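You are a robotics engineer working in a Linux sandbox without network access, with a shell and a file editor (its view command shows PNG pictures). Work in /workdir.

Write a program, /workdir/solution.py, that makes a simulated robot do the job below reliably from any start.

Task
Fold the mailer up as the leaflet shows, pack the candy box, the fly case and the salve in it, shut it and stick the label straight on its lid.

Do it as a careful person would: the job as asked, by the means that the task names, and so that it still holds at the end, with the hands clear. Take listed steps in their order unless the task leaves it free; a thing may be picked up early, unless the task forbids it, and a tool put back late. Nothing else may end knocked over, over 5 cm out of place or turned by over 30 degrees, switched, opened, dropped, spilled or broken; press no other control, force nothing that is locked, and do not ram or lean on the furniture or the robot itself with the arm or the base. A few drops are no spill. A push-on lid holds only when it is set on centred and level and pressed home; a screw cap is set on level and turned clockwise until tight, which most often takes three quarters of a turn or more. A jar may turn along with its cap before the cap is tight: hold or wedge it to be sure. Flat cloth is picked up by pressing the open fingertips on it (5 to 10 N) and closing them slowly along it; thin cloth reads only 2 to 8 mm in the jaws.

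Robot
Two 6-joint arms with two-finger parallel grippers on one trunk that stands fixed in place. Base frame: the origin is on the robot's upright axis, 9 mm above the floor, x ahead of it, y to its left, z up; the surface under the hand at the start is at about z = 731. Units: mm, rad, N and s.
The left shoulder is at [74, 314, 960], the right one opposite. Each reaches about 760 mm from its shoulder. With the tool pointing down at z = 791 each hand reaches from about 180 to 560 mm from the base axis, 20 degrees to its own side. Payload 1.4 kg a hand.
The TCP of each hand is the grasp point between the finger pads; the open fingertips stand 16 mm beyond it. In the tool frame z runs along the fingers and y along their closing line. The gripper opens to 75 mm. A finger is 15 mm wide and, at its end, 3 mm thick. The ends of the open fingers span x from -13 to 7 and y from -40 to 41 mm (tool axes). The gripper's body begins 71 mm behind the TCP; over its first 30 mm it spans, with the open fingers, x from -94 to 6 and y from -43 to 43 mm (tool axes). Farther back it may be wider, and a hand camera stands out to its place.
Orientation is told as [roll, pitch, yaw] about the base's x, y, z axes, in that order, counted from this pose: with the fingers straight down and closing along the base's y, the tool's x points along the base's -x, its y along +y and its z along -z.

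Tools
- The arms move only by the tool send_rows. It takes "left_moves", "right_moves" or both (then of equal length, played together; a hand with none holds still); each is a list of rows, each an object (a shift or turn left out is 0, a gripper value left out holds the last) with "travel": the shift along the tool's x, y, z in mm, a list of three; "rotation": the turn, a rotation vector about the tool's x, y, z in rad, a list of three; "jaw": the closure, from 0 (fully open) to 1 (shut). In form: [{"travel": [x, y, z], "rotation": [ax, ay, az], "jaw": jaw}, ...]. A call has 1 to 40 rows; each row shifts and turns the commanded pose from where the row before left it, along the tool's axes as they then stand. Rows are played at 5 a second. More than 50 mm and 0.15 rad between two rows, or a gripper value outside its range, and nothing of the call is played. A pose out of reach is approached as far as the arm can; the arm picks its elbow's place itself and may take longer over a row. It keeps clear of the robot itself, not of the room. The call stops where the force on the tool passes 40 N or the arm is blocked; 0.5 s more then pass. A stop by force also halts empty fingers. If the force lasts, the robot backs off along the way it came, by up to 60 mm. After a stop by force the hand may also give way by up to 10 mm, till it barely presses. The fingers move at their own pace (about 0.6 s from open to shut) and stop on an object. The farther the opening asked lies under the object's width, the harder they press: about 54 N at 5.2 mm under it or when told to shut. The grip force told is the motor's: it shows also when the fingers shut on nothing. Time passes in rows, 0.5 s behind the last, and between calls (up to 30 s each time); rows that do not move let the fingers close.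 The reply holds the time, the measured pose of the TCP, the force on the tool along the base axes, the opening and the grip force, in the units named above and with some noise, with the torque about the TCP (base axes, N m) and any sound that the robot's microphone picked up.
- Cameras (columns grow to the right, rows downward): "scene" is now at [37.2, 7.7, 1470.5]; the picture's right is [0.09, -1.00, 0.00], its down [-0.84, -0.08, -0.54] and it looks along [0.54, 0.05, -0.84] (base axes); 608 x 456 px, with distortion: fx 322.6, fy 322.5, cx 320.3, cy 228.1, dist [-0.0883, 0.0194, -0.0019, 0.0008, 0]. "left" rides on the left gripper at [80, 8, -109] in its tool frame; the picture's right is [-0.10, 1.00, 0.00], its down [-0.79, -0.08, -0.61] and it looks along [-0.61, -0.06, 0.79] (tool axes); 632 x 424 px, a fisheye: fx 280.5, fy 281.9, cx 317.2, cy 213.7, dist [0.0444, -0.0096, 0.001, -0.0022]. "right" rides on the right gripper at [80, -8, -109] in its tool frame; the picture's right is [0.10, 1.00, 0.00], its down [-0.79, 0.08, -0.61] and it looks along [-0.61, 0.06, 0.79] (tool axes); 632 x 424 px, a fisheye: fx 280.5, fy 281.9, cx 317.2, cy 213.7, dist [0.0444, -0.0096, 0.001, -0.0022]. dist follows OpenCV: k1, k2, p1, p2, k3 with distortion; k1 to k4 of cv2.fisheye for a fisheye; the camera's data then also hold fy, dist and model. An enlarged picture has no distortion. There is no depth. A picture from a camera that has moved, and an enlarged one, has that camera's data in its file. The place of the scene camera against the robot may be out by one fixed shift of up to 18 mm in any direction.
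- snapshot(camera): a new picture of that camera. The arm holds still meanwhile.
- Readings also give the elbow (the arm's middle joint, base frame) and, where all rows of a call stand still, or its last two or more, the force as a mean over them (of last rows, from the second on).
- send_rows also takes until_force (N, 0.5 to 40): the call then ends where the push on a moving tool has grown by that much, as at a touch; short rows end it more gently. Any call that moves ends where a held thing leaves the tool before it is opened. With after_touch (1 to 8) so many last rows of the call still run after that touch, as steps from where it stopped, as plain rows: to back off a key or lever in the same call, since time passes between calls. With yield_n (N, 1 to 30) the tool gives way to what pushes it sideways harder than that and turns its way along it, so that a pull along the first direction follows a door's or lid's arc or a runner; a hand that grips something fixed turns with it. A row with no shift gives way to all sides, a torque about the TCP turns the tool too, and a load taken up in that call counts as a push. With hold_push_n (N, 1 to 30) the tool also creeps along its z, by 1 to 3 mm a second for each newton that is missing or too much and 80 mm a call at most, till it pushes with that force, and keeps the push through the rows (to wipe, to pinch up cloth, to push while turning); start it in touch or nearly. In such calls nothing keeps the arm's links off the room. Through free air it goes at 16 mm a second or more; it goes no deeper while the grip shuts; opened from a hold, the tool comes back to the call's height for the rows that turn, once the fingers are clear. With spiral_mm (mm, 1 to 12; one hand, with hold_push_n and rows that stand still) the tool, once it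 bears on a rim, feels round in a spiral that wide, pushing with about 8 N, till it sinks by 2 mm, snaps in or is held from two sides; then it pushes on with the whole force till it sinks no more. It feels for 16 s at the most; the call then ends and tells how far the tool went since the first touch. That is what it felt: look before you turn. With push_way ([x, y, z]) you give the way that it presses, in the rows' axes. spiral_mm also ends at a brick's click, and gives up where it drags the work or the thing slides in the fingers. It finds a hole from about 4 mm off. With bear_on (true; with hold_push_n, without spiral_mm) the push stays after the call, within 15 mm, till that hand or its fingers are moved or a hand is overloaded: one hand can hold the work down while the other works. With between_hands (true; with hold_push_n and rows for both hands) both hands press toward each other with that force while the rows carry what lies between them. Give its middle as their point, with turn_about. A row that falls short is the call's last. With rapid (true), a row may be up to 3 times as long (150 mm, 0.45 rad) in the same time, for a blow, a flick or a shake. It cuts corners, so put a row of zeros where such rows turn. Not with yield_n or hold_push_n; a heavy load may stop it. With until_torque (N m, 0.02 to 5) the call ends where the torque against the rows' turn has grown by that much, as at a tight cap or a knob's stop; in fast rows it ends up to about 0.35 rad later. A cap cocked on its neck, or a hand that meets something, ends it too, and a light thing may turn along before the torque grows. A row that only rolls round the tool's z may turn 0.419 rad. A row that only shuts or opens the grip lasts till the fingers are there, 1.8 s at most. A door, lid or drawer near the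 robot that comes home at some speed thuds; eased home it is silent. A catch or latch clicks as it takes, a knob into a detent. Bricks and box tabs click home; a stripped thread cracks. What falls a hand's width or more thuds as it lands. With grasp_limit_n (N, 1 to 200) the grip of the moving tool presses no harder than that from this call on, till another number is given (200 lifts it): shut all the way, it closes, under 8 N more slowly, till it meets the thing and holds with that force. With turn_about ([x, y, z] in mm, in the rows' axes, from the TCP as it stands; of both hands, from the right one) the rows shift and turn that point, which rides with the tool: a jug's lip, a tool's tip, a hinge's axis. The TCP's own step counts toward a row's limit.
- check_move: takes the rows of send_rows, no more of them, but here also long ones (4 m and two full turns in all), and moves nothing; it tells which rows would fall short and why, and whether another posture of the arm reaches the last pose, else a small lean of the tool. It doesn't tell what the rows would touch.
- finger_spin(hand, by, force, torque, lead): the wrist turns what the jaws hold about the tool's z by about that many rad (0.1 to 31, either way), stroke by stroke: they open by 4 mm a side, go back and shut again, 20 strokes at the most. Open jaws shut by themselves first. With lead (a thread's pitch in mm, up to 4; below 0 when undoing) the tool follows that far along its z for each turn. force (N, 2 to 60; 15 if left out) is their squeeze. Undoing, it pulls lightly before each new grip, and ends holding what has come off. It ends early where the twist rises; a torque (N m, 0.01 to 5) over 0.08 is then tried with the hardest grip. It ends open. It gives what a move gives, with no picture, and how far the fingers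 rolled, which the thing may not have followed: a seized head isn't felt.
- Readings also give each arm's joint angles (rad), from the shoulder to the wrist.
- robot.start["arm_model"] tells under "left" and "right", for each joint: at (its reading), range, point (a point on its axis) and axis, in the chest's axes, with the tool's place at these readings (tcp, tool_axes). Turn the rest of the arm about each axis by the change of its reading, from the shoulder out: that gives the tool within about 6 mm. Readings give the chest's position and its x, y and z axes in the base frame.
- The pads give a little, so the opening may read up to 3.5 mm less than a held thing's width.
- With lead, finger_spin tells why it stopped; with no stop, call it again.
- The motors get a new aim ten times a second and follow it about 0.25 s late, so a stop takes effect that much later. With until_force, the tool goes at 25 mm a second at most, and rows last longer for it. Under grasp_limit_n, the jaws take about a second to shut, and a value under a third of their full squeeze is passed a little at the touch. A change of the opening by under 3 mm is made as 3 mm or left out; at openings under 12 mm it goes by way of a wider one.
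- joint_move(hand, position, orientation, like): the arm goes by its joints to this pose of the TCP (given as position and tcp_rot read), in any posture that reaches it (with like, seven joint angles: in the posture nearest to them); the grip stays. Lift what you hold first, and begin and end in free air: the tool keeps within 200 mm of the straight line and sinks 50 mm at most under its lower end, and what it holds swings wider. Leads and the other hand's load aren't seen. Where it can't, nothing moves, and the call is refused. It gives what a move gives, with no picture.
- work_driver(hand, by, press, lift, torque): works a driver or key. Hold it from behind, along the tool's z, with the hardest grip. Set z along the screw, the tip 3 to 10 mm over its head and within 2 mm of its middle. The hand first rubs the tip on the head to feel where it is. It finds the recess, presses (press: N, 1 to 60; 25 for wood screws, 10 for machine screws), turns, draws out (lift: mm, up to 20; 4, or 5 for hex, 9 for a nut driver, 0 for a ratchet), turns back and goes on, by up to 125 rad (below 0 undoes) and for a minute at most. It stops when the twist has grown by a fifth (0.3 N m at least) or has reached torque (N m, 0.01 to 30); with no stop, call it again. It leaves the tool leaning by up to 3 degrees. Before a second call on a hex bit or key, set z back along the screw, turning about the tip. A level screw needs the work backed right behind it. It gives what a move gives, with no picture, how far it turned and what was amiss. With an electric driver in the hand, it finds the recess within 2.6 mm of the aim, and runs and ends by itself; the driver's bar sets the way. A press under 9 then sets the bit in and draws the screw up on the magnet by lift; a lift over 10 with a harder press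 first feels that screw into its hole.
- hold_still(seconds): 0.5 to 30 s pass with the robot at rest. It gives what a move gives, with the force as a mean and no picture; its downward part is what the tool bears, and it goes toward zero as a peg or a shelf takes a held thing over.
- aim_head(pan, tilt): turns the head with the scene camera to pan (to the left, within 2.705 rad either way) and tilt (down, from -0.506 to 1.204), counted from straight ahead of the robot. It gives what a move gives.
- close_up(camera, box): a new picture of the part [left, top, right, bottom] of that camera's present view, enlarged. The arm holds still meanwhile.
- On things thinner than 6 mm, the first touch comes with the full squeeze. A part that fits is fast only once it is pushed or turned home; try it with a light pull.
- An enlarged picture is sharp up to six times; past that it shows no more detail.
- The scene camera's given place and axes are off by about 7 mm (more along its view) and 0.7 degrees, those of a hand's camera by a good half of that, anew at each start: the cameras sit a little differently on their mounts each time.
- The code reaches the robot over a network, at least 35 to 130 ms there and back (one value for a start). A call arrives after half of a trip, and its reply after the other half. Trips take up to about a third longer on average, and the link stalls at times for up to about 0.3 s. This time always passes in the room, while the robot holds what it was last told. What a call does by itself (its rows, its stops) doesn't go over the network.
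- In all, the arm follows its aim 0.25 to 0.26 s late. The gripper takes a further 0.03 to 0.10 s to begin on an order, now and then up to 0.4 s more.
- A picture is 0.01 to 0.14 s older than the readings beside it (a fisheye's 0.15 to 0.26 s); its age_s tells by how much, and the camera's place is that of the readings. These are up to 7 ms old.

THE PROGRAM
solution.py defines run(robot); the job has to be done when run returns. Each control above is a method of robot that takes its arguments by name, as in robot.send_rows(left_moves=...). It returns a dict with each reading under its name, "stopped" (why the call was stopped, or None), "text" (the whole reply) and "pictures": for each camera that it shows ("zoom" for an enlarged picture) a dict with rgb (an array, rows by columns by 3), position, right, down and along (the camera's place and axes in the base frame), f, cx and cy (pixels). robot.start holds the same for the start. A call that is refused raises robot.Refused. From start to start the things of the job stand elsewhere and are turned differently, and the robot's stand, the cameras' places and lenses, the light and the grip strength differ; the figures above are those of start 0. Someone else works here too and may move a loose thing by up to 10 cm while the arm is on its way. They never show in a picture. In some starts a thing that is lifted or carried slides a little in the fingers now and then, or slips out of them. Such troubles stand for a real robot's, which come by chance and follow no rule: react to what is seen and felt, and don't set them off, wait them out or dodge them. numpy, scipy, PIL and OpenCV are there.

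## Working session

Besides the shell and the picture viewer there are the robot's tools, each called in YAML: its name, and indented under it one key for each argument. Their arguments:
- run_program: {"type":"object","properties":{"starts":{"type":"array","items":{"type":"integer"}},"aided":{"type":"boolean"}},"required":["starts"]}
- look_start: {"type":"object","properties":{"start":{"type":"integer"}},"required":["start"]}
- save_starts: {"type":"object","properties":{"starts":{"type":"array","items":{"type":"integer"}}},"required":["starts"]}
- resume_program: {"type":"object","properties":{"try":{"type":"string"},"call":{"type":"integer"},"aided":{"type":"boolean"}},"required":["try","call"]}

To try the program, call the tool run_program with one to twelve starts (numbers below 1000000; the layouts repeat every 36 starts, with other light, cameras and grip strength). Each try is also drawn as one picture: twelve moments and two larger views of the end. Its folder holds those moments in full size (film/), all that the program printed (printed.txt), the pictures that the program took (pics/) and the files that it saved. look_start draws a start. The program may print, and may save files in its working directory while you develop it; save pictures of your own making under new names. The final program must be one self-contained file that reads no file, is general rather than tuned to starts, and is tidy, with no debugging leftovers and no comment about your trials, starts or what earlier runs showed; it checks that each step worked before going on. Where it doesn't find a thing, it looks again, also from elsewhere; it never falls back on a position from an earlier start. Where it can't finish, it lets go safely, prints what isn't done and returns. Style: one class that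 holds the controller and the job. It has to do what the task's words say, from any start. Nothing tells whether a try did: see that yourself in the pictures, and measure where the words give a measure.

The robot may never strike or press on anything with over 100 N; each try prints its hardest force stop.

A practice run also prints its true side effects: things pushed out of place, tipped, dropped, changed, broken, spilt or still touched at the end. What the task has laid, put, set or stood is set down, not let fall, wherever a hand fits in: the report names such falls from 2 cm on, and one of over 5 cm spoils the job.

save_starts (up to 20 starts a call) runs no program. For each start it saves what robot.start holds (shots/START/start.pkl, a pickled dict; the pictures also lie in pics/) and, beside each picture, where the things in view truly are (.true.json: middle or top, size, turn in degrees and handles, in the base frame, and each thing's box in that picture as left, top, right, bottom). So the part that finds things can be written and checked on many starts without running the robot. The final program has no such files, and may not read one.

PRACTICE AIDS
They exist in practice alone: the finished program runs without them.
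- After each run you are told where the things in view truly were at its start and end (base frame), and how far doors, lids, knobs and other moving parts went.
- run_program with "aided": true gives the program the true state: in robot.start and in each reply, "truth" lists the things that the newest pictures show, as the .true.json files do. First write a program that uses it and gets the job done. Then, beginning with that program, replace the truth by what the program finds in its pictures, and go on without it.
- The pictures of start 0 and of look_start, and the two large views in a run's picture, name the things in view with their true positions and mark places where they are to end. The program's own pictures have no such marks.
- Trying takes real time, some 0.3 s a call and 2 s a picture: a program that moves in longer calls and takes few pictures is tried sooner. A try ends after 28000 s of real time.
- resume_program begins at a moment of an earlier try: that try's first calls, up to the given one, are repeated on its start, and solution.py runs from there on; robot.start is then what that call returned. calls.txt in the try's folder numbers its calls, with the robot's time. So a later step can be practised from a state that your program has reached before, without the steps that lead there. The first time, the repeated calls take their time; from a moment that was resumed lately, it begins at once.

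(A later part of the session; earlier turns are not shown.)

```bash
cd /workdir && cat base.py card.py ctl.py
```

```text
import re

import numpy as np
import cv2
from scipy.optimize import least_squares
from scipy.spatial.transform import Rotation as Rot

DOWN = np.diag([-1.0, 1.0, -1.0])
HANDS = ("left", "right")
TIP = 16.0


def unit(v):
    v = np.asarray(v, float)
    return v / np.linalg.norm(v, axis=-1, keepdims=True)


def turn(axis, degrees):
    return cv2.Rodrigues(unit(axis) * np.radians(degrees))[0]


def frame(place=(0, 0, 0), axes=None):
    T = np.eye(4)
    T[:3, 3] = place
    if axes is not None:
        T[:3, :3] = axes
    return T


def small(x):
    """The frame for a shift and a rotation vector."""
    return frame(x[:3], cv2.Rodrigues(np.array(x[3:6], float))[0])


def rotvec(R):
    return Rot.from_matrix(R[:3, :3]).as_rotvec()


def inv(T):
    return frame(-T[:3, :3].T @ T[:3, 3], T[:3, :3].T)


def put(T, points):
    return np.asarray(points, float) @ T[:3, :3].T + T[:3, 3]


def about(point, axis, degrees):
    R = turn(axis, degrees)
    return frame(np.asarray(point, float) - R @ point, R)


def between(A, B, t):
    R = cv2.Rodrigues(rotvec(A[:3, :3].T @ B[:3, :3]) * t)[0]
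    return frame(A[:3, 3] + t * (B[:3, 3] - A[:3, 3]), A[:3, :3] @ R)


def camera_frame(pic):
    return frame(pic["position"], Rot.from_matrix(np.array([pic["right"], pic["down"], pic["along"]]).T).as_matrix())


def project(pic, points):
    """Pixels of points that are given in the camera's frame."""
    x, y, z = np.moveaxis(np.asarray(points, float), -1, 0)
    k = pic.get("dist")
    if pic.get("model") == "fisheye":
        r = np.maximum(np.hypot(x, y), 1e-9)
        a = np.minimum(np.arctan2(r, z), 1.5)
        s = a * (1 + k[0] * a**2 + k[1] * a**4 + k[2] * a**6 + k[3] * a**8) / r
        u, v = x * s, y * s
    else:
        u, v = x / np.maximum(z, 1.0), y / np.maximum(z, 1.0)
        if k is not None:
            q = u * u + v * v
            s = 1 + k[0] * q + k[1] * q * q + k[4] * q**3
            u, v = (u * s + 2 * k[2] * u * v + k[3] * (q + 2 * u * u),
                    v * s + k[2] * (q + 2 * v * v) + 2 * k[3] * u * v)
    return np.stack([pic["cx"] + pic["f"] * u, pic["cy"] + pic.get("fy", pic["f"]) * v], -1)


def rays(pic, pixels):
    """Unit rays in the camera's frame through pixels."""
    p = np.asarray(pixels, float).reshape(-1, 1, 2)
    K = np.array([[pic["f"], 0, pic["cx"]], [0, pic.get("fy", pic["f"]), pic["cy"]], [0, 0, 1]])
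    k = np.array(pic.get("dist", np.zeros(5)), float)
    undo = cv2.fisheye.undistortPoints if pic.get("model") == "fisheye" else cv2.undistortPoints
    return unit(np.c_[undo(p, K, k)[:, 0], np.ones(len(p))])


def sample(image, pixels):
    p = np.asarray(pixels, np.float32)
    out = cv2.remap(image, p.reshape(-1, p.shape[-2], 2), None, cv2.INTER_LINEAR)
    return out.reshape(p.shape[:-1] + image.shape[2:])


JOINTS = [0, 1, 3, 4, 5, 6]


def arm_model(start, hand):
    m = start["arm_model"][hand]
    chest = np.array(start["chest position"])
    return dict(error=np.zeros((5, 6)), at=np.array(m["at"])[JOINTS], range=np.array(m["range"])[JOINTS],
                point=np.array(m["point"])[JOINTS] + chest, axis=unit(np.array(m["axis"])[JOINTS]),
                tool=frame(m["tcp"] + chest, Rot.from_matrix(np.array(m["tool_axes"]).T).as_matrix()))


def forward(arm, q):
    """The tool's frame, its Jacobian and the joints' places."""
    T = np.eye(4)
    axes, points = [], []
    for p, a, angle in zip(arm["point"], arm["axis"], q - arm["at"]):
        axes.append(T[:3, :3] @ a)
        points.append(put(T, p))
        R = cv2.Rodrigues(a * angle)[0]
        T = T @ frame(p - R @ p, R)
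    T = T @ arm["tool"]
    axes, points = np.array(axes), np.array(points)
    return T, np.vstack([np.cross(axes, T[:3, 3] - points).T, axes.T]), points


def weight_torques(T, J, points):
    """About what the arm's own weight puts on each joint, in N m."""
    masses = [(1, 1.5, points[1:3].mean(0)), (2, 1.0, points[2:4].mean(0)), (3, 0.45, points[4]),
              (4, 0.4, points[5]), (5, 0.7, put(T, [-40, 0, -90]))]
    torques = np.zeros(6)
    for last, mass, centre in masses:
        lever = centre - points
        torques[:last + 1] += 0.0098 * mass * (J[4] * lever[:, 0] - J[3] * lever[:, 1])[:last + 1]
    return torques


FLEX = np.array([1.5, 1.0, 1.5, 5, 5, 5]) / 1000
PLAY = 0.003


def true_tool(arm, q, push=None, error=None):
    """Where the tool really is at the motor angles q: base, joint zeros, sag and play corrected."""
    e = arm["error"] if error is None else error
    T, J, points = forward(arm, q)
    g = weight_torques(T, J, points)
    q = q + e[1] + e[2] * g + e[3] * np.tanh(g / 0.1)
    if push is not None:
        load = -J[:3].T @ push / 1000
        q = q + FLEX * load + PLAY * (np.tanh((g + load) / 0.1) - np.tanh(g / 0.1))
    return small(e[0]) @ forward(arm, q)[0]


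def inverse(arm, goal, q):
    """Joint angles near q for a tool frame, and by how much (mm) they miss it."""
    weight = np.array([1, 1, 1, 200, 200, 200.0])
    for _ in range(40):
        T, J, _ = forward(arm, q)
        miss = weight * np.r_[goal[:3, 3] - T[:3, 3], cv2.Rodrigues(goal[:3, :3] @ T[:3, :3].T)[0].ravel()]
        if np.linalg.norm(miss) < 0.05:
            break
        J = J * weight[:, None]
        step = np.linalg.solve(J.T @ J + 20 * np.eye(6), J.T @ miss)
        q = np.clip(q + step * min(1, 0.4 / np.abs(step).max()), *arm["range"].T)
    return q, float(np.linalg.norm(miss))


def string(a, b, radius, count):
    return np.c_[np.linspace(a, b, count), np.full(count, radius)]


HAND_BALLS = np.vstack([string([-44, 0, -100], [-44, 0, -166], 33, 4), string([-10, 0, -118], [65, 0, -118], 8, 6),
                        [[86, 0, -118, 20]], string([-3, 0, 8], [-8, 0, -60], 9, 6), string([-3, 0, 8], [-78, 0, -62], 9, 8)]
                       + [string([x, -33, -78], [x, 33, -78], 13, 4) for x in (-4, -30, -58, -84)])


def arm_balls(arm, q):
    """Balls (x, y, z, radius) that fill the hand, the wrist and the forearm."""
    T, J, points = forward(arm, q)
    hub = put(T, [-44, 0, -166])
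    out = unit(points[4] - hub)
    balls = np.vstack([np.c_[put(T, HAND_BALLS[:, :3]), HAND_BALLS[:, 3]], string(points[2], points[3], 45, 7),
                       string(hub + 40 * out, hub + 72 * out, 36, 2), string(points[3], hub + 40 * out, 38, 3)])
    balls[:, :3] = put(true_tool(arm, q) @ inv(T), balls[:, :3])
    return balls


def ball_gap(a, b):
    return float((np.linalg.norm(a[:, None, :3] - b[None, :, :3], axis=2) - a[:, None, 3] - b[None, :, 3]).min())
def across(x, angle):
    """The fold about a crease that runs across the mailer at x."""
    return about([x, 0, 0], [0, -np.sign(x), 0], angle)


def alongside(y, angle):
    """The fold about a crease that runs along the mailer at y."""
    return about([0, y, 0], [np.sign(y), 0, 0], angle)


def both_halves(half):
    return half + [(x, -y) for x, y in half[::-1] if y]


# The blank's panels in its own frame (x toward the lid, y to the left): parent, fold, crease and outline.
PANELS = {
    "base": (None, None, 0, both_halves([(-51.5, 93.3), (51.5, 93.3)])),
    "front": ("base", across, -51.5, both_halves([(-98.5, 0), (-100.5, 6.5), (-104.5, 10), (-109, 11.3), (-109, 90), (-51.5, 90)])),
    "back": ("base", across, 51.5, both_halves([(51.5, 90), (109.6, 90)])),
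    "lid": ("back", across, 109.6, both_halves([(109.6, 82.2), (209.1, 82.2)])),
    "tuck": ("lid", across, 209.1, both_halves([(209.1, 76.7), (241, 76.7), (248.5, 75.2), (255, 71), (259.3, 64.5), (260.8, 56.7)])),
}
for side, s in (("left", 1), ("right", -1)):
    for name, parent, crease, outline in [
            ("front ear", "front", 90, [(-107, 90), (-105.5, 113), (-91.5, 136.5), (-58.5, 136.5), (-55, 133), (-55, 90)]),
            ("back ear", "back", 90, [(55, 90), (55, 133), (58.5, 136.5), (91.5, 136.5), (105.5, 113), (107, 90)]),
            ("wing", "lid", 82.2, [(111.5, 82.2), (116, 94.5), (124, 106), (133, 115), (146, 125), (156, 130), (185.5, 130), (202, 82.2)]),
            ("outer", "base", 93.3, [(-52.5, 93.3), (-52.5, 151.3), (52.5, 151.3), (52.5, 93.3)]),
            ("top", side + " outer", 151.3, [(-48.5, 151.3), (-48.5, 158.2), (48.5, 158.2), (48.5, 151.3)]),
            ("inner", side + " top", 158.2, [(-48.5, 158.2), (-45, 213.5), (45, 213.5), (48.5, 158.2)])]:
        PANELS[side + " " + name] = (parent, alongside, s * crease, [(x, s * y) for x, y in outline[::s]])


def panel_frames(folds):
    """Where the folds (degrees by panel) have taken each panel from its place in the flat blank."""
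    frames = {}
    for name, (parent, fold, crease, _) in PANELS.items():
        frames[name] = frames[parent] @ fold(crease, folds.get(name, 0.0)) if parent else np.eye(4)
    return frames
FRICTION_LAG = np.array([4.5, 13, 9, 10, 8, 8]) / 1000
STIFFNESS = np.array([80, 80, 80, 10, 10, 10.0])
SIDE = {"left": 1, "right": -1}
OTHER = {"left": "right", "right": "left"}
PARK = {h: frame([215, SIDE[h] * 400, 1000], DOWN) for h in HANDS}
ERROR_SPREAD = np.array([[20, 20, 20, .02, .02, .03], [.01, .02, .02, .04, .04, .08], [0, .001, .002, .006, .006, 0],
                         [0, 0, 0, .004, .004, .002], [4, 4, 4, .01, .01, .01]])


class Trouble(Exception):
    """A step that did not work."""


class Ctl:
    contact = {h: np.zeros(3) for h in HANDS}

    def __init__(self, robot):
        self.robot = robot
        self.state = robot.start
        self.arm = {h: arm_model(robot.start, h) for h in HANDS}
        self.sent = {h: self.reading(h) for h in HANDS}
        self.q = {h: self.motors(h) for h in HANDS}
        self.goal = dict(self.sent)
        self.box = np.eye(4)
        self.way = {h: np.zeros(6) for h in HANDS}
        self.trim = {h: np.zeros(6) for h in HANDS}
        self.push = {h: np.zeros(3) for h in HANDS}

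    def reading(self, hand):
        R = Rot.from_euler("xyz", self.state[hand + "_tcp_rot"]).as_matrix()
        return frame(self.state[hand + "_position"], R @ DOWN)

    def motors(self, hand):
        return inverse(self.arm[hand], self.reading(hand), np.array(self.state[hand + "_joint angles"])[JOINTS])[0]

    def tool(self, hand):
        return true_tool(self.arm[hand], self.motors(hand), -np.array(self.state[hand + "_wrist_force"]) * self.push[hand].any())

    def solve(self, hand, goal, q, push=None):
        """Motor angles that bring the real tool to goal, and the miss in mm."""
        arm = self.arm[hand]
        for _ in range(4):
            before = q
            q, miss = inverse(arm, goal @ inv(true_tool(arm, q, push)) @ forward(arm, q)[0], q)
            if np.abs(q - before).max() < 0.02:
                break
        return q, miss

    def move(self, paths, speed=150, jaw=None, push=None, rest=0, **options):
        """Lead the hands along their lists of frames, together. push: the force (N) to end with."""
        paths = {h: p if isinstance(p, list) else [p] for h, p in paths.items()}
        jaw, push = jaw or {}, push or {}
        legs = max([len(p) for p in paths.values()] + [1])
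        for h in [*jaw, *push]:
            paths.setdefault(h, [self.goal[h]] * legs)
        forces = {h: np.broadcast_to(push.get(h, (0, 0, 0)), (legs, 3)) @ self.box[:3, :3].T for h in paths}
        plan, gap, worst = {h: [] for h in paths}, 99, 0
        for leg in range(legs):
            gaps = [inv(self.goal[h]) @ path[leg] for h, path in paths.items()]
            count = 1 + int(max(max(np.linalg.norm(D[:3, 3]) / (speed / 5),
                                    np.linalg.norm(rotvec(D)) / min(0.12, speed / 400)) for D in gaps))
            for h, path in paths.items():
                first, force = self.goal[h], self.push[h]
                for t in np.arange(1, count + 1) / count:
                    self.goal[h] = between(first, path[leg], t)
                    self.push[h] = force + t * (forces[h][leg] - force)
                    q, miss = self.solve(h, self.goal[h], self.q[h], self.push[h])
                    if miss > 2:
                        worst = max(worst, miss)
                    self.way[h] = np.clip(self.way[h] + (q - self.q[h]) / 0.003, -1, 1)
                    self.trim[h] *= np.exp(-np.abs(q - self.q[h]) / 0.05)
                    self.q[h] = q
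                    plan[h].append(self.aim(h))
                gap = min(gap, ball_gap(*[arm_balls(self.arm[h], self.q[h]) for h in HANDS]))
        if gap < 12 or worst:
            print("   gap", round(gap), "reach", round(worst))
        self.play(plan, jaw, rest, **options)

    def aim(self, hand):
        """The pose to command so that the motors come to self.q, against friction and the wanted push."""
        arm, q = self.arm[hand], self.q[hand]
        T, J, _ = forward(arm, q)
        give = J.T @ np.r_[self.push[hand], np.cross(T[:3, :3] @ self.contact[hand], self.push[hand])] / 1000 / STIFFNESS
        return forward(arm, np.clip(q + FRICTION_LAG * self.way[hand] + self.trim[hand] + give, *arm["range"].T))[0]

    def play(self, plan, jaw, rest=0, **options):
        """Send the rows that lead through the planned poses; go on where card merely slid off a finger."""
        for _ in range(6):
            rows, origins = {h: [] for h in plan}, []
            for index, poses in enumerate(zip(*plan.values())):
                gaps = [inv(self.sent[h]) @ T for h, T in zip(plan, poses)]
                parts = 1 + int(max(max(np.linalg.norm(D[:3, 3]) / 49, np.linalg.norm(rotvec(D)) / 0.148) for D in gaps))
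                origins += [index] * parts
                for h, T in zip(plan, poses):
                    for left in range(parts, 0, -1):
                        step = between(self.sent[h], T, 1 / left)
                        D, self.sent[h] = inv(self.sent[h]) @ step, step
                        rows[h].append({"travel": D[:3, 3].tolist(), "rotation": rotvec(D).tolist()})
            for h, opening in jaw.items():
                rows[h][0]["jaw"] = float(np.clip(1 - opening / 75, 0, 1))
            rows = {h + "_moves": r + [{}] * rest for h, r in rows.items()}
            origins += origins[-1:] * rest
            for first in range(0, len(origins), 40):
                self.state = self.robot.send_rows(**{key: r[first:first + 40] for key, r in rows.items()}, **options)
                for l in self.state['text'].split('\n'):
                    if not l.startswith(('left_','right_','left joints','right joints','clock','chest','head')): print('  !',l)
                if self.state["stopped"]:
                    break
            else:
                return
            why = self.state["stopped"]
            print('  forces',[self.state[h+'_wrist_force'] for h in HANDS])
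            plan = {h: plan.get(h, [self.sent[h]] * (origins[-1] + 1)) for h in HANDS}
            self.sent = {h: self.reading(h) for h in HANDS}
            if "left the tool" not in why:
                break
            row = first + int(re.search(r"row (\d+)|$", why).group(1) or 1)
            plan = {h: poses[origins[min(row, len(origins)) - 1]:] for h, poses in plan.items()}
        raise Trouble("a move was stopped: " + why)

    def settle(self, *hands, within=1.2):
        """Take out what friction has left between the goal and the tool, in free air."""
        for _ in range(4):
            off = [h for h in hands if np.linalg.norm(self.tool(h)[:3, 3] - self.goal[h][:3, 3]) > within]
            if not off:
                return
            for h in off:
                gap = self.q[h] - self.motors(h)
                back = (gap * self.way[h] < 0) & (np.abs(gap) > 0.0015)
                self.trim[h] = np.where(back, 0, self.trim[h] + 0.8 * gap)
                self.way[h] = np.where(back, 0.8 * np.sign(gap), self.way[h])
            self.play({h: [self.aim(h)] for h in off}, {})

    def at(self, point, axes, tip=(0, 0, TIP)):
        """The tool frame with these axes that has its point tip at point, both in the mailer's frame."""
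        return self.box @ frame(point, axes) @ frame(-np.array(tip, float))

    def joint_move(self, hand, pose):
        angles = Rot.from_matrix(pose[:3, :3] @ DOWN).as_euler("xyz")
        self.state = self.robot.joint_move(hand=hand, position=pose[:3, 3].tolist(), orientation=angles.tolist(),
                                           like=self.state[hand + "_joint angles"])
        self.sent[hand] = pose
        self.q[hand] = inverse(self.arm[hand], pose, self.motors(hand))[0]
        self.goal[hand] = true_tool(self.arm[hand], self.q[hand])

    def look(self, point, radius):
        """An enlarged picture of the head's camera round a point; pic["T"] maps the world into it."""
        P = put(self.scene["T"], point)
        u, v = project(self.scene, P)
        half = max(radius * self.scene["f"] / P[2], 38)
        height, width = self.scene["rgb"].shape[:2]
        box = np.clip([u - half * 4 / 3, v - half, u + half * 4 / 3, v + half], 0, [width, height] * 2)
        self.last = self.robot.close_up(camera="scene", box=[int(b) for b in box])
        pic = dict(self.last["pictures"]["zoom"])
        pic["T"] = inv(self.level @ camera_frame(pic))
        return pic

    def find_blank(self):
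        self.move({h: [frame([215, self.goal[h][1, 3], 1000], DOWN), PARK[h]] for h in HANDS}, speed=220)
        for h in HANDS:
            self.joint_move(h, frame([0, 0, 15]) @ PARK[h])
        self.state = self.robot.aim_head(pan=0.08, tilt=1.05)
        self.scene = dict(self.robot.snapshot(camera="scene")["pictures"]["scene"])
        self.level = np.eye(4)
        C = camera_frame(self.scene)
        self.scene["T"] = inv(C)
        rough = C @ match_outline(self.scene, inv(C) @ frame([420, 0, 741]), range(0, 360, 5), 300)
        pic = self.look(put(rough, [50, 0, 0]), 240)
        T, good, _ = fit_outline(pic, pic["T"] @ rough)
        box = inv(pic["T"]) @ T
        self.box = frame(box[:3, 3], turn([0, 0, 1], heading(box)))
        self.level = self.box @ inv(box)
        self.scene["T"] = inv(self.level @ C)
        print('blank', self.box[:3, 3], heading(box), good)

    def fingertips(self, pics):
        """The pixels of the two open fingertips: the top ends of what looks alike in all the pictures."""
        pic = pics[0]
        tint = np.std([greenness(p) for p in pics], 0) + np.mean([np.abs(greenness(p) - np.median(greenness(p)[360:400, 280:360])) for p in pics], 0)
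        tips = []
        for u, v in project(pic, put(inv(pic["mount"]), FINGERTIPS)):
            du, dv = np.meshgrid(np.arange(-30, 30, 0.25), np.arange(-25, 45, 0.25))
            patch = sample(tint, np.dstack([u + du, v + dv]))
            dark = patch < (np.percentile(patch[-60:], 15) + np.median(patch[:100, 80:160])) / 2
            _, labels, stats, _ = cv2.connectedComponentsWithStats(dark.astype(np.uint8))
            finger = labels == 1 + np.argmax(stats[1:, 4])
            top = dv[finger].min()
            tips.append([u + du[finger & (dv < top + 2.5)].mean(), v + top])
        return np.array(tips)

    def calibrate(self, hand):
        """Find the arm's errors from views of the flat blank through the hand's own camera."""
        arm, s = self.arm[hand], SIDE[hand]
        views, pics = [], []
        shift = np.eye(4)
        centre = put(self.box, [40, 0, 0])
        for yaw, inward, forward_, dx, dy, height in CALIBRATION_VIEWS:
            R = turn([1, 0, 0], -s * inward) @ turn([0, 1, 0], -forward_) @ turn([0, 0, 1], -s * yaw) @ DOWN
            for nearer in (0, 40, 80, 120, 160):
                place = centre + [dx, s * dy, height]
                goal = frame(place + nearer * unit((arm["point"][0] - place) * [1, 1, 0]), R)
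                if self.solve(hand, goal, self.q[hand])[1] < 1:
                    break
            else:
                continue
            self.move({hand: goal}, speed=220, rest=1)
            pic = dict(self.robot.snapshot(camera=hand)["pictures"][hand])
            C = camera_frame(pic)
            pic["mount"] = inv(self.reading(hand)) @ C
            pics.append(pic)
            guess = inv(C) @ shift @ self.box
            T, good, found = fit_outline(pic, match_outline(pic, guess, range(-9, 10, 3), 60))
            print(hand, good, found)
            if good > 70 and good > 0.85 * found:
                views.append((self.motors(hand), self.box @ inv(T)))
        mount = between(pics[0]["mount"], pics[-1]["mount"], 0.5)
        tips = self.fingertips(pics)

        def miss(x):
            e = x.reshape(5, 6) * ERROR_SPREAD
            K = mount @ small(e[4])
            out = [x * 0.6, (project(pic, put(inv(K), FINGERTIPS)) - tips).ravel() * 1.5]
            for q, C in views:
                E = K @ inv(C) @ true_tool(arm, q, error=e)
                out += [E[:3, 3], rotvec(E) * 200]
            return np.concatenate(out)
        fit = least_squares(miss, np.zeros(30), loss="soft_l1", f_scale=1.5, max_nfev=25)
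        arm["error"] = fit.x.reshape(5, 6) * ERROR_SPREAD
        arm["mount"] = mount @ small(arm["error"][4])
        print(hand, 'cal', fit.fun[30:34].round(1), fit.fun[34:].reshape(-1, 6).std(0).round(2), '\n', fit.x.reshape(5, 6).round(1))
        self.goal[hand] = true_tool(arm, self.q[hand])
        self.move({hand: PARK[hand]}, speed=220)


def lean(yaw=0.0, left=0.0, ahead=0.0):
    """Tool axes: fingers down, turned by yaw, then swung to point to the left and ahead (degrees)."""
    return turn([1, 0, 0], left) @ turn([0, 1, 0], -ahead) @ turn([0, 0, 1], yaw) @ DOWN


def heading(T):
    return float(np.degrees(np.arctan2(T[1, 0], T[0, 0])))


FINGERTIPS = [[6.5, -39.3, 16], [6.5, 39.3, 16]]
CALIBRATION_VIEWS = [(0, 0, 0, -50, 30, 170), (-35, 20, 10, -60, 100, 130), (-10, 42, 0, -60, 150, 125),
                     (15, 35, 25, -130, 80, 125), (20, 0, 30, -160, 0, 125), (45, 10, 5, -60, -20, 125),
                     (60, -8, -8, -10, 130, 125), (90, 28, 0, -30, 170, 125), (90, 10, 30, -110, 60, 125),
                     (130, 25, 15, -20, 90, 140)]
```

```bash
cd /workdir && cat job.py dev.py mk.py dry.py last.sh
```

```text
def polar(hinge, angle, r, off=0.0):
    """(outward, up) of a point r along a flap at this angle, off behind its inner face."""
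    c, s = np.cos(np.radians(angle)), np.sin(np.radians(angle))
    return hinge + r * c + off * s, 1.5 + r * s - off * c


def steps(a, b, step=15):
    return np.linspace(a, b, 2 + int(abs(b - a) / step))[1:]


class Job(Ctl):
    def pose(self, hand, point, tilt=(0, 0, 0), tip=(0, 0, TIP)):
        """A tool frame, written for the left hand and mirrored for the right. tilt: yaw, inward, ahead."""
        s = SIDE[hand]
        return self.at(np.multiply(point, [1, s, 1]), lean(-s * tilt[0], -s * tilt[1], tilt[2]), np.multiply(tip, [1, s, 1]))

    def go(self, hand, points, tilt=(0, 0, 0), tip=(0, 0, TIP), speed=120, push=(0, 0, 0), jaw=None, rest=0, **options):
        points = np.atleast_2d(points)
        tilts = np.broadcast_to(tilt, points.shape)
        self.move({hand: [self.pose(hand, p, t, tip) for p, t in zip(points, tilts)]}, speed,
                  None if jaw is None else {hand: jaw}, {hand: np.multiply(push, [1, SIDE[hand], 1])}, rest, **options)

    def wait(self, seconds):
        self.state = self.robot.hold_still(seconds=seconds)

    def press(self, hand, x, y, tilt, force=20):
        self.go(hand, [(x, y, 30), (x, y, 7)], tilt, jaw=0)
        self.go(hand, [(x, y, 1.5)] * 3, tilt, speed=20, push=[(0, 0, -4), (0, 0, -force / 2), (0, 0, -force)])

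    def lift_edge(self, hand, x, hinge, length, ahead=0):
        tilt, tip = (0, 0, ahead), (0, -3, TIP)
        edge = hinge + length
        self.go(hand, [(x, edge + 5, 25), (x, edge + 4.5, 6)], tilt, tip, 80, jaw=0)
        self.go(hand, (x, edge + 3.5, -0.5), tilt, tip, 20, (0, 0, -1)); self.rep(hand, 'down')
        self.go(hand, (x, edge, -0.5), tilt, tip, 6, (0, -7, 0)); self.rep(hand, 'edge')
        angles = [10, 22, 36, 50]
        self.go(hand, [(x, *polar(hinge, a, length, 2)) for a in angles], tilt, tip, 50,
                [(0, *np.subtract(polar(0, a, -6.5, -min(2.5, a / 6)), (0, 1.5))) for a in angles], rest=6)
        self.rep(hand, 'up'); self.see('up', 130)
        self.go(hand, [(x, *polar(hinge, 50, length + d, 2)) for d in (0, 20)], tilt, tip, 60)

    def fold_flap(self, hand, x, hinge, length, angle, ahead=0, hold=0, force=2.5):
        tilt, tip = (0, 0, ahead), (0, -3, TIP)
        path = [(x, hinge + length + 8, 25), (x, hinge + length + 5, 5)]
        path += [(x, y, max(z - 16, 5)) for y, z in (polar(hinge, a, length, 3) for a in (20, 35, 50, 65))]
        angles = steps(70, angle)
        path += [(x, *polar(hinge, a, length - 13, 3)) for a in angles]
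        push = [(0, 0, 0)] * 3 + [(0, -force / 2, 0)] * 3
        push += [(0, -force * np.sin(np.radians(a)), force * np.cos(np.radians(a))) for a in angles]
        self.go(hand, path, tilt, tip, 70, push, rest=5 * hold)

    def sweep(self, hand, place, angles, tilt, tip=(0, 0, TIP), force=0.0, speed=70, **options):
        """Lead the tip through place(angle), pushing along its way."""
        ahead = np.sign(angles[-1] - angles[0])
        pushes = [force * unit(np.subtract(place(a + ahead), place(a))) for a in angles]
        self.go(hand, [place(a) for a in angles], tilt, tip, speed, pushes, **options)

    def give(self, hand, way):
        """How many mm a newton pushes the tool back along this way of the mailer's frame."""
        lever = forward(self.arm[hand], self.q[hand])[1][:3].T @ self.box[:3, :3] @ way
        return float(np.sum(lever**2 / STIFFNESS)) / 1000

    def tip(self, hand, tip=(0, 0, TIP)):
        mirror = [1, SIDE[hand], 1]
        return put(inv(self.box) @ self.tool(hand), np.multiply(tip, mirror)) * mirror

    def bend(self, hand, place, angles, tilt, tip=(0, 0, TIP), force=3.0, most=9.0, way=None):
        """Lead the tip through place(angle) step by step, pushing as hard as it takes to keep up."""
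        tilts = np.broadcast_to(tilt, (len(angles), 3))
        for angle, tilt in [*zip(angles, tilts), (angles[-1], tilts[-1])]:
            along = unit(np.subtract(place(angle + 1), place(angle)) if way is None else way(angle))
            self.go(hand, place(angle), tilt, tip, 70, force * along)
            lag = (place(angle) - self.tip(hand, tip)) @ along
            print('%.0f:%.1fN:%.0f' % (angle, force, lag), end=' ')
            force = np.clip(force + 0.8 * lag / self.give(hand, along), 0, most)
        return lag

    def refit_blank(self, guess):
        pic = self.look(put(guess, [40, 0, 0]), 230)
        T = match_outline(pic, pic["T"] @ guess, range(-12, 13, 3), 60)
        box = inv(pic["T"]) @ fit_outline(pic, T)[0]
        eye = inv(pic["T"])[:3, 3]
        place = eye + (box[:3, 3] - eye) * (guess[2, 3] - eye[2]) / (box[2, 3] - eye[2])
        self.box = frame(place, turn([0, 0, 1], heading(box)))

    def slide(self, centre, angle):
        """One stroke: two fingertips take the middle of the flat blank to centre and turn it by angle."""
        before, start = self.box, put(self.box, MIDDLE)
        self.box = frame(start)
        shift = np.r_[centre[:2] - start[:2], 0]
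        tilt = (50, 25, 12)

        def spot(h, t, z=1.5):
            return t * shift + turn([0, 0, 1], (t - 0.5) * angle) @ [0, 95 * SIDE[h], z]

        def poses(places):
            return {h: [self.pose(h, spot(h, t, z) * [1, SIDE[h], 1], tilt) for t, z in places] for h in HANDS}
        self.move(poses([(0, 120), (0, 8)]), 200, jaw=dict.fromkeys(HANDS, 0))
        self.move(poses([(0, 1.5)]), 20, push=dict.fromkeys(HANDS, (0, 0, -4)))
        times = np.r_[0.01, np.linspace(0, 1, 7)[1:]]
        self.move(poses([(t, 1.5) for t in times]), 60,
                  push={h: [3 * unit(spot(h, t + 0.01) - spot(h, t)) + [0, 0, -4] for t in times] for h in HANDS})
        self.rep('left'); self.rep('right')
        self.move(poses([(1, 4), (1, 120)]), 150)
        self.move(PARK, 220)
        self.refit_blank(frame(shift) @ about(start, [0, 0, 1], angle) @ before)

    def hold(self, hand, force=20):
        self.go(hand, (-20, 40, 110), HOLD_TILT, jaw=0, speed=180)
        self.press(hand, 15, 33, HOLD_TILT, force)

    def let_go(self, hand):
        self.go(hand, [(15, 36, 15), (-10, 50, 100), (-40, 220, 160)], HOLD_TILT)

    def raise_inner(self, hand):
        self.go(hand, (0, 220, 120))
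        self.lift_edge(hand, -25, 151.3, 62.2)
        self.fold_flap(hand, -25, 151.3, 62.2, 130, hold=3); self.S(hand, 'fold')
        self.go(hand, (-25, 190, 100)); self.S(hand, 'rel')

    def fold_ear(self, hand, end):
        """end: 1 for the back ear, -1 for the front one."""
        def arc(e):
            c, s = np.cos(np.radians(e)), np.sin(np.radians(e))
            return np.array([end * (53 - 37 * s + 5 * c), 90 + 37 * c + 10 * s, np.interp(e, [20, 70], [11, 20])])

        def way(e):
            return (arc(e + 1) - arc(e)) * (1, 1, 0)

        def tilt(e):
            if end > 0:
                return 120, np.interp(e, [0, 90], [35, 25]), np.interp(e, [0, 90], [27, 22])
            return 90, 32, np.interp(e, [50, 110], [20, 3])
        self.go(hand, [(20, 170, 100), (72, 160, 75), (82, 128, 11)] if end > 0 else [(-90, 150, 75), (-75, 128, 11)], tilt(0), jaw=0)
        for angles, force, most in (([0, 20, 40, 60], 1, 5), (steps(60, 152, 24), 1.5, 4)):
            self.bend(hand, arc, angles, [tilt(e) for e in angles], force=force, most=most)
        self.wait(4); self.S(hand, 'ear')
        self.go(hand, [(6, 75, 24), (-2, 110, 30), (0, 125, 75)] if end > 0 else [(-6, 75, 24), (0, 75, 80), (0, 135, 95)], tilt(150))
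        self.S(hand, 'rel')

    def pull_side(self, hand):
        grip = rolled(0, 75, 38)
        self.go(hand, [grip + (-20, 15, 60), grip], (0, 15, 20), jaw=50)
        self.go(hand, grip, (0, 15, 20), jaw=0, rest=3)
        angles = steps(0, 94, 20)
        self.bend(hand, lambda a: rolled(a, min(75 + a / 3, 90), 38), angles, [(0, max(15 - a / 3, 0), 22) for a in angles], force=3, most=5)
        self.wait(4); self.S(hand, 'pull')
        self.go(hand, rolled(55, 80, 38), (0, 10, 22))
        self.go(hand, rolled(55, 80, 38), (0, 10, 22), jaw=30)
        self.go(hand, [rolled(55, 80, 80), (0, 190, 130)], (0, 15, 25))

    def roll_side(self, hand):
        self.go(hand, (0, 190, 130), (0, 15, 28), jaw=54)
        self.go(hand, rolled(50, 75, 40, 14), (0, 15, 28), (0, -27, TIP))
        for outer, inner, r, jaw, inward in ROLL:
            self.go(hand, rolled(outer, outer + inner, r, 4), (0, inward, 28), (0, -jaw / 2, TIP), speed=50, jaw=jaw)
        self.go(hand, (0, 89.5, 18), (0, 0, 28), speed=30, jaw=0, rest=12); self.S(hand, 'sq')
        self.go(hand, [(0, 85, 20), (0, 80, 45), (0, 90, 80), (0, 150, 110)], (0, 5, 28), jaw=75, speed=60); self.S(hand, 'arch')

    def crease_top(self, hand):
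        def apex(outer, r=63):
            return np.array([0, *polar(93.3, outer + 4, r)]) - (0, 0, 1.5)
        self.go(hand, [apex(45, 130), apex(52, 75)], (90, 35, 20), jaw=0); self.settle(hand)
        self.go(hand, apex(52), (90, 35, 20), speed=30, push=(0, -1, -1.5))
        self.go(hand, [apex(a) for a in (65, 78, 90)], [(90, i, 20) for i in (32, 26, 20)], speed=30,
                push=[(0, -2.5, -2), (0, -2.5, -3), (0, -3, -4)]); self.S(hand, 'up')
        self.go(hand, (0, 89, 60), (90, 15, 20), speed=30, push=(0, -2, -10))
        self.let_go(OTHER[hand])
        self.go(hand, (0, 89, 60), (90, -5, 20), speed=30, push=(0, -2, -13), rest=35); self.S(hand, 'top')
        self.go(hand, [(0, 89, 61), (0, 105, 75), (0, 150, 110)], (90, 5, 20), speed=50); self.S(hand, 'rel')

    def seat_tab(self, hand):
        self.go(hand, [(0, 105, 100), (0, 100, 44)], (0, 5, 28), jaw=75); self.S(hand, 'by')
        self.go(hand, [(0, 85, 47), (0, 70, 52), (0, 56, 53)], (0, 10, 28), speed=50, push=(0, -2, 0)); self.S(hand, 'up')
        for z, jaw, inward in ((50, 60, 10), (49, 46, 10), (35, 46, 5), (25, 36, 0), (18, 24, 0)):
            self.go(hand, (0, 94, z), (0, inward, 28), (0, jaw / 2, TIP), speed=40, jaw=jaw); self.S(hand, 'z%d' % z)
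        self.go(hand, (0, 90, 22), (0, 0, 28), speed=30, jaw=0, rest=10, grasp_limit_n=6); self.S(hand, 'sq')
        for force in (5, 9, 13):
            self.go(hand, (0, 90, 12), (0, 0, 28), speed=30, push=(0, 0, -force), rest=3); self.S(hand, 'dn')
        self.go(hand, (0, 90, 12), (0, 0, 28), speed=30, push=(0, 0, -3))
        self.go(hand, (0, 88, 14), (0, 0, 28), jaw=50, rest=3, grasp_limit_n=200)
        self.go(hand, [(0, 88, 80), (0, 120, 110)], (0, 0, 28)); self.S(hand, 'away')

    def press_top(self, hand):
        self.go(hand, [(0, 120, 110), (0, 89, 72)], (90, 0, 20), jaw=0); self.settle(hand)
        for force in (2, 6, 12):
            self.go(hand, (0, 89, 60), (90, 0, 20), speed=30, push=(0, 0, -force), rest=2)
        self.go(hand, [(0, 89, 65), (0, 89, 90), (0, 190, 130)], (90, 0, 20)); self.S(hand, 'rel')


def rolled(outer, angle, r, off=0.0):
    """A point r along a side's inner wall that stands at this angle on the raised outer wall, off behind it."""
    return np.array([0, *np.add(polar(93.3, outer, 62), polar(0, angle, r, off))]) - (0, 0, 3)


HOLD_TILT = (0, 17, 33)
ROLL = [(60, 35, 38, 54, 15), (80, 45, 38, 54, 15), (92, 55, 40, 54, 15), (92, 80, 43, 54, 15), (92, 100, 45, 54, 15),
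        (92, 120, 46, 48, 10), (91, 135, 46, 40, 5), (90, 150, 46, 30, 0)]
MIDDLE = (38.6, 0, 0)
import pickle, time, base64, traceback
from PIL import Image
np.set_printoptions(precision=1,suppress=True,linewidth=200)
SHORT={'mailer front wall':'F','mailer back wall':'B','mailer lid':'lid','mailer tuck flap':'tuck'}
for _a,_b in (('left','L'),('right','R')):
    SHORT.update({f'mailer {_a} front ear':_b+'fe',f'mailer {_a} back ear':_b+'be',f'mailer {_a} outer wall':_b+'o',f'mailer {_a} wall top':_b+'t',f'mailer {_a} inner wall':_b+'i',f'mailer {_a} lid wing':_b+'w'})
class Count:
    def __init__(s,robot,n): s.r=robot; s.n=n; s.start=robot.start; s.Refused=robot.Refused
    def __getattr__(s,k):
        def f(**kw):
            s.n+=1; return getattr(s.r,k)(**kw)
        return f
class Dev(Top):
    def save(s,name):
        d={k:v for k,v in s.__dict__.items() if k not in('robot','last')}
        d['scene']={k:v for k,v in s.scene.items() if k not in('green',)}; d['scene']['rgb']=np.zeros((456,608,0),np.uint8); d['n']=s.robot.n
        pickle.dump(d,open(name+'.state','wb')); print('SAVED',name,'call',s.robot.n)
    def see(s,tag,r=190,at=(30,0,30),**f):
        pic=s.look(put(s.box,at),r); Image.fromarray(pic['rgb']).save('v_%03d_%s.png'%(s.robot.n,tag))
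        s.truth={t['name']:t for t in s.last.get('truth',[])}; m=s.truth.get('mailer',{})
        print('[%s] t=%.0f'%(tag,s.state['clock']),m.get('centre'),m.get('yaw'),m.get('tilt'),' '.join('%s=%.0f'%(v,s.truth[k]['now']) for k,v in SHORT.items() if k in s.truth and abs(s.truth[k]['now'])>0.6))
        return pic
    def S(s,h,t,**f): s.rep(h); s.see(t,100,(0,80*SIDE[h],40),**f)
    def best(s,*a,**k): pass
    def cam(s,h,tag):
        Image.fromarray(s.robot.snapshot(camera=h)['pictures'][h]['rgb']).save('v_%03d_%s.png'%(s.robot.n,tag))
    def rep(s,h,tag='',off=(0,0,16)):
        print('  ',tag,h,'tip',put(inv(s.box)@s.tool(h),off),'goal',put(inv(s.box)@s.goal[h],off),'F',np.array(s.state[h+'_wrist_force']),'w',s.state[h+'_gripper_width'])
def run(robot):
    if STATE:
        j=Dev.__new__(Dev); j.__dict__.update(pickle.loads(base64.b64decode(STATE))); j.robot=Count(robot,j.n)
    else: j=Dev(Count(robot,0))
    try: exp(j)
    except Exception as e: print(repr(e),[(f.name,f.lineno) for f in traceback.extract_tb(e.__traceback__)][1:]); j.see('err')
    print(' '*3000)
def retrue(s):
    s.see('true'); m=s.truth['mailer']
    T=frame([*m['centre'][:2],0],turn([0,0,1],m['yaw']+90))
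    if not hasattr(s,'W'): s.W=s.box@inv(T)
    s.box=s.W@T
Dev.retrue=retrue
import sys,base64,glob,pickle,os
# mk.py exp.py [statefile]
st=''
if len(sys.argv)>2:
    f=sys.argv[2]
    if not os.path.exists(f): f=sorted(glob.glob(f'runs/*{"_start"+sys.argv[3] if len(sys.argv)>3 else ""}/{f}.state'))[-1]
    b=open(f,'rb').read(); st=base64.b64encode(b).decode(); print('resume',f,'call',pickle.loads(b)['n'])
parts=[open(f).read() for f in ('base.py','card.py','vis.py','ctl.py')]
parts.append(open('job.py').read()+'\nTop=Job\n' if os.path.exists('job.py') else 'Top=Ctl\n')
open('solution.py','w').write('\n\n'.join(parts)+f'\nSTATE={st!r}\n'+open('dev.py').read()+open(sys.argv[1]).read())
# dry.py e.py state : run exp offline, no robot (reach and gap warnings; see(tag,F=..) gives the folds expected there)
import sys,itertools
exec(open('off.py').read())
LONG={'F':'front','B':'back','lid':'lid','tuck':'tuck',**{a+k:b+' '+v for a,b in (('L','left'),('R','right')) for k,v in dict(fe='front ear',be='back ear',w='wing',o='outer',t='top',i='inner').items()}}
class T9(dict):
    def __missing__(s,k): return {'now':50}
class Dry(Top):
    truth=T9(); folds={}; log=[]; rows=0
    def play(s,plan,jaw,rest=0,**k): s.rows+=len(next(iter(plan.values())))+3+rest
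    def rep(s,*a): pass
    def bend(s,hand,place,angles,tilt,tip=(0,0,16),**k): s.sweep(hand,place,angles,tilt,tip); s.rows+=3*len(angles); return 0
    def local(s,h,q,goal):
        b=arm_balls(s.arm[h],q); b=b[np.linalg.norm(b[:,:3]-put(goal,(0,0,16)),axis=1)>30]; b[:,:3]=put(inv(s.box),b[:,:3]); return b
    def see(s,tag,*a,**f):
        s.folds={**s.folds,**{LONG[k]:v for k,v in f.items()}}
        B={h:s.local(h,s.q[h],s.goal[h]) for h in HANDS}; s.log.append((s.folds,B))
        print('[%s]'%tag,*[(*card_gap(b,s.folds),'z%.0f'%(b[:,2]-b[:,3]).min(),'x%.0f'%(b[:30,0]-b[:30,3]).min()) for b in B.values()],'gap %.0f'%ball_gap(*B.values()))
    def best(s,h,n,xs,ys,yaws=range(-60,121,30),ins=(0,15,30,45),ahs=(0,12,24,36,48)):
        log=s.log[-n:]; fs=[{k:a.get(k,0)*(1-t)+b[k]*t for k in b} for (a,_),(b,_) in zip(log,log[1:]) for t in np.linspace(0,1,6)]
        tree=cKDTree(np.vstack([cloud(f) for f in fs])); other=np.vstack([B[OTHER[h]] for _,B in log]); res=[]
        for x,y,*tilt in itertools.product(xs,ys,yaws,ins,ahs):
            g=s.pose(h,(x,y,1.5),tilt); q,m=s.solve(h,g,Q0[h])
            if m>1: continue
            b=s.local(h,q,g); c=(round((tree.query(b[:,:3])[0]-b[:,3]).min()),round(ball_gap(b,other)),round((b[:,2]-b[:,3]).min()))
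            res.append((min(c[0],c[1]-12,c[2]+5),c,(x,y),tilt))
        for r in sorted(res)[::-1][:5]: print('   best',h,r)
    def S(s,h,t,**f): s.see(t,**f)
    def cam(s,*a): pass
    def save(s,*a): pass
    def settle(s,*a,**k): pass
    def tool(s,h): return s.goal[h]
    def retrue(s,*a): pass
class Rb:
    def __getattr__(s,k): return lambda **kw: j.state
Top=Dry
j=load(sys.argv[2]); j.truth=T9(); j.robot=Rb()
exec(open(sys.argv[1]).read()); exp(j); print('time',j.rows/5)
#!/bin/bash
# last.sh [cols] [width]: print newest run's output, montage of v_ pictures into a.png
d=$(ls -d runs/* | tail -1); echo $d; grep -v '^ *$' $d/printed.txt | cut -c1-260
ls $d/v_*.png >/dev/null 2>&1 && python3 mont.py ${1:-3} ${2:-480} $d/v_*.png
```

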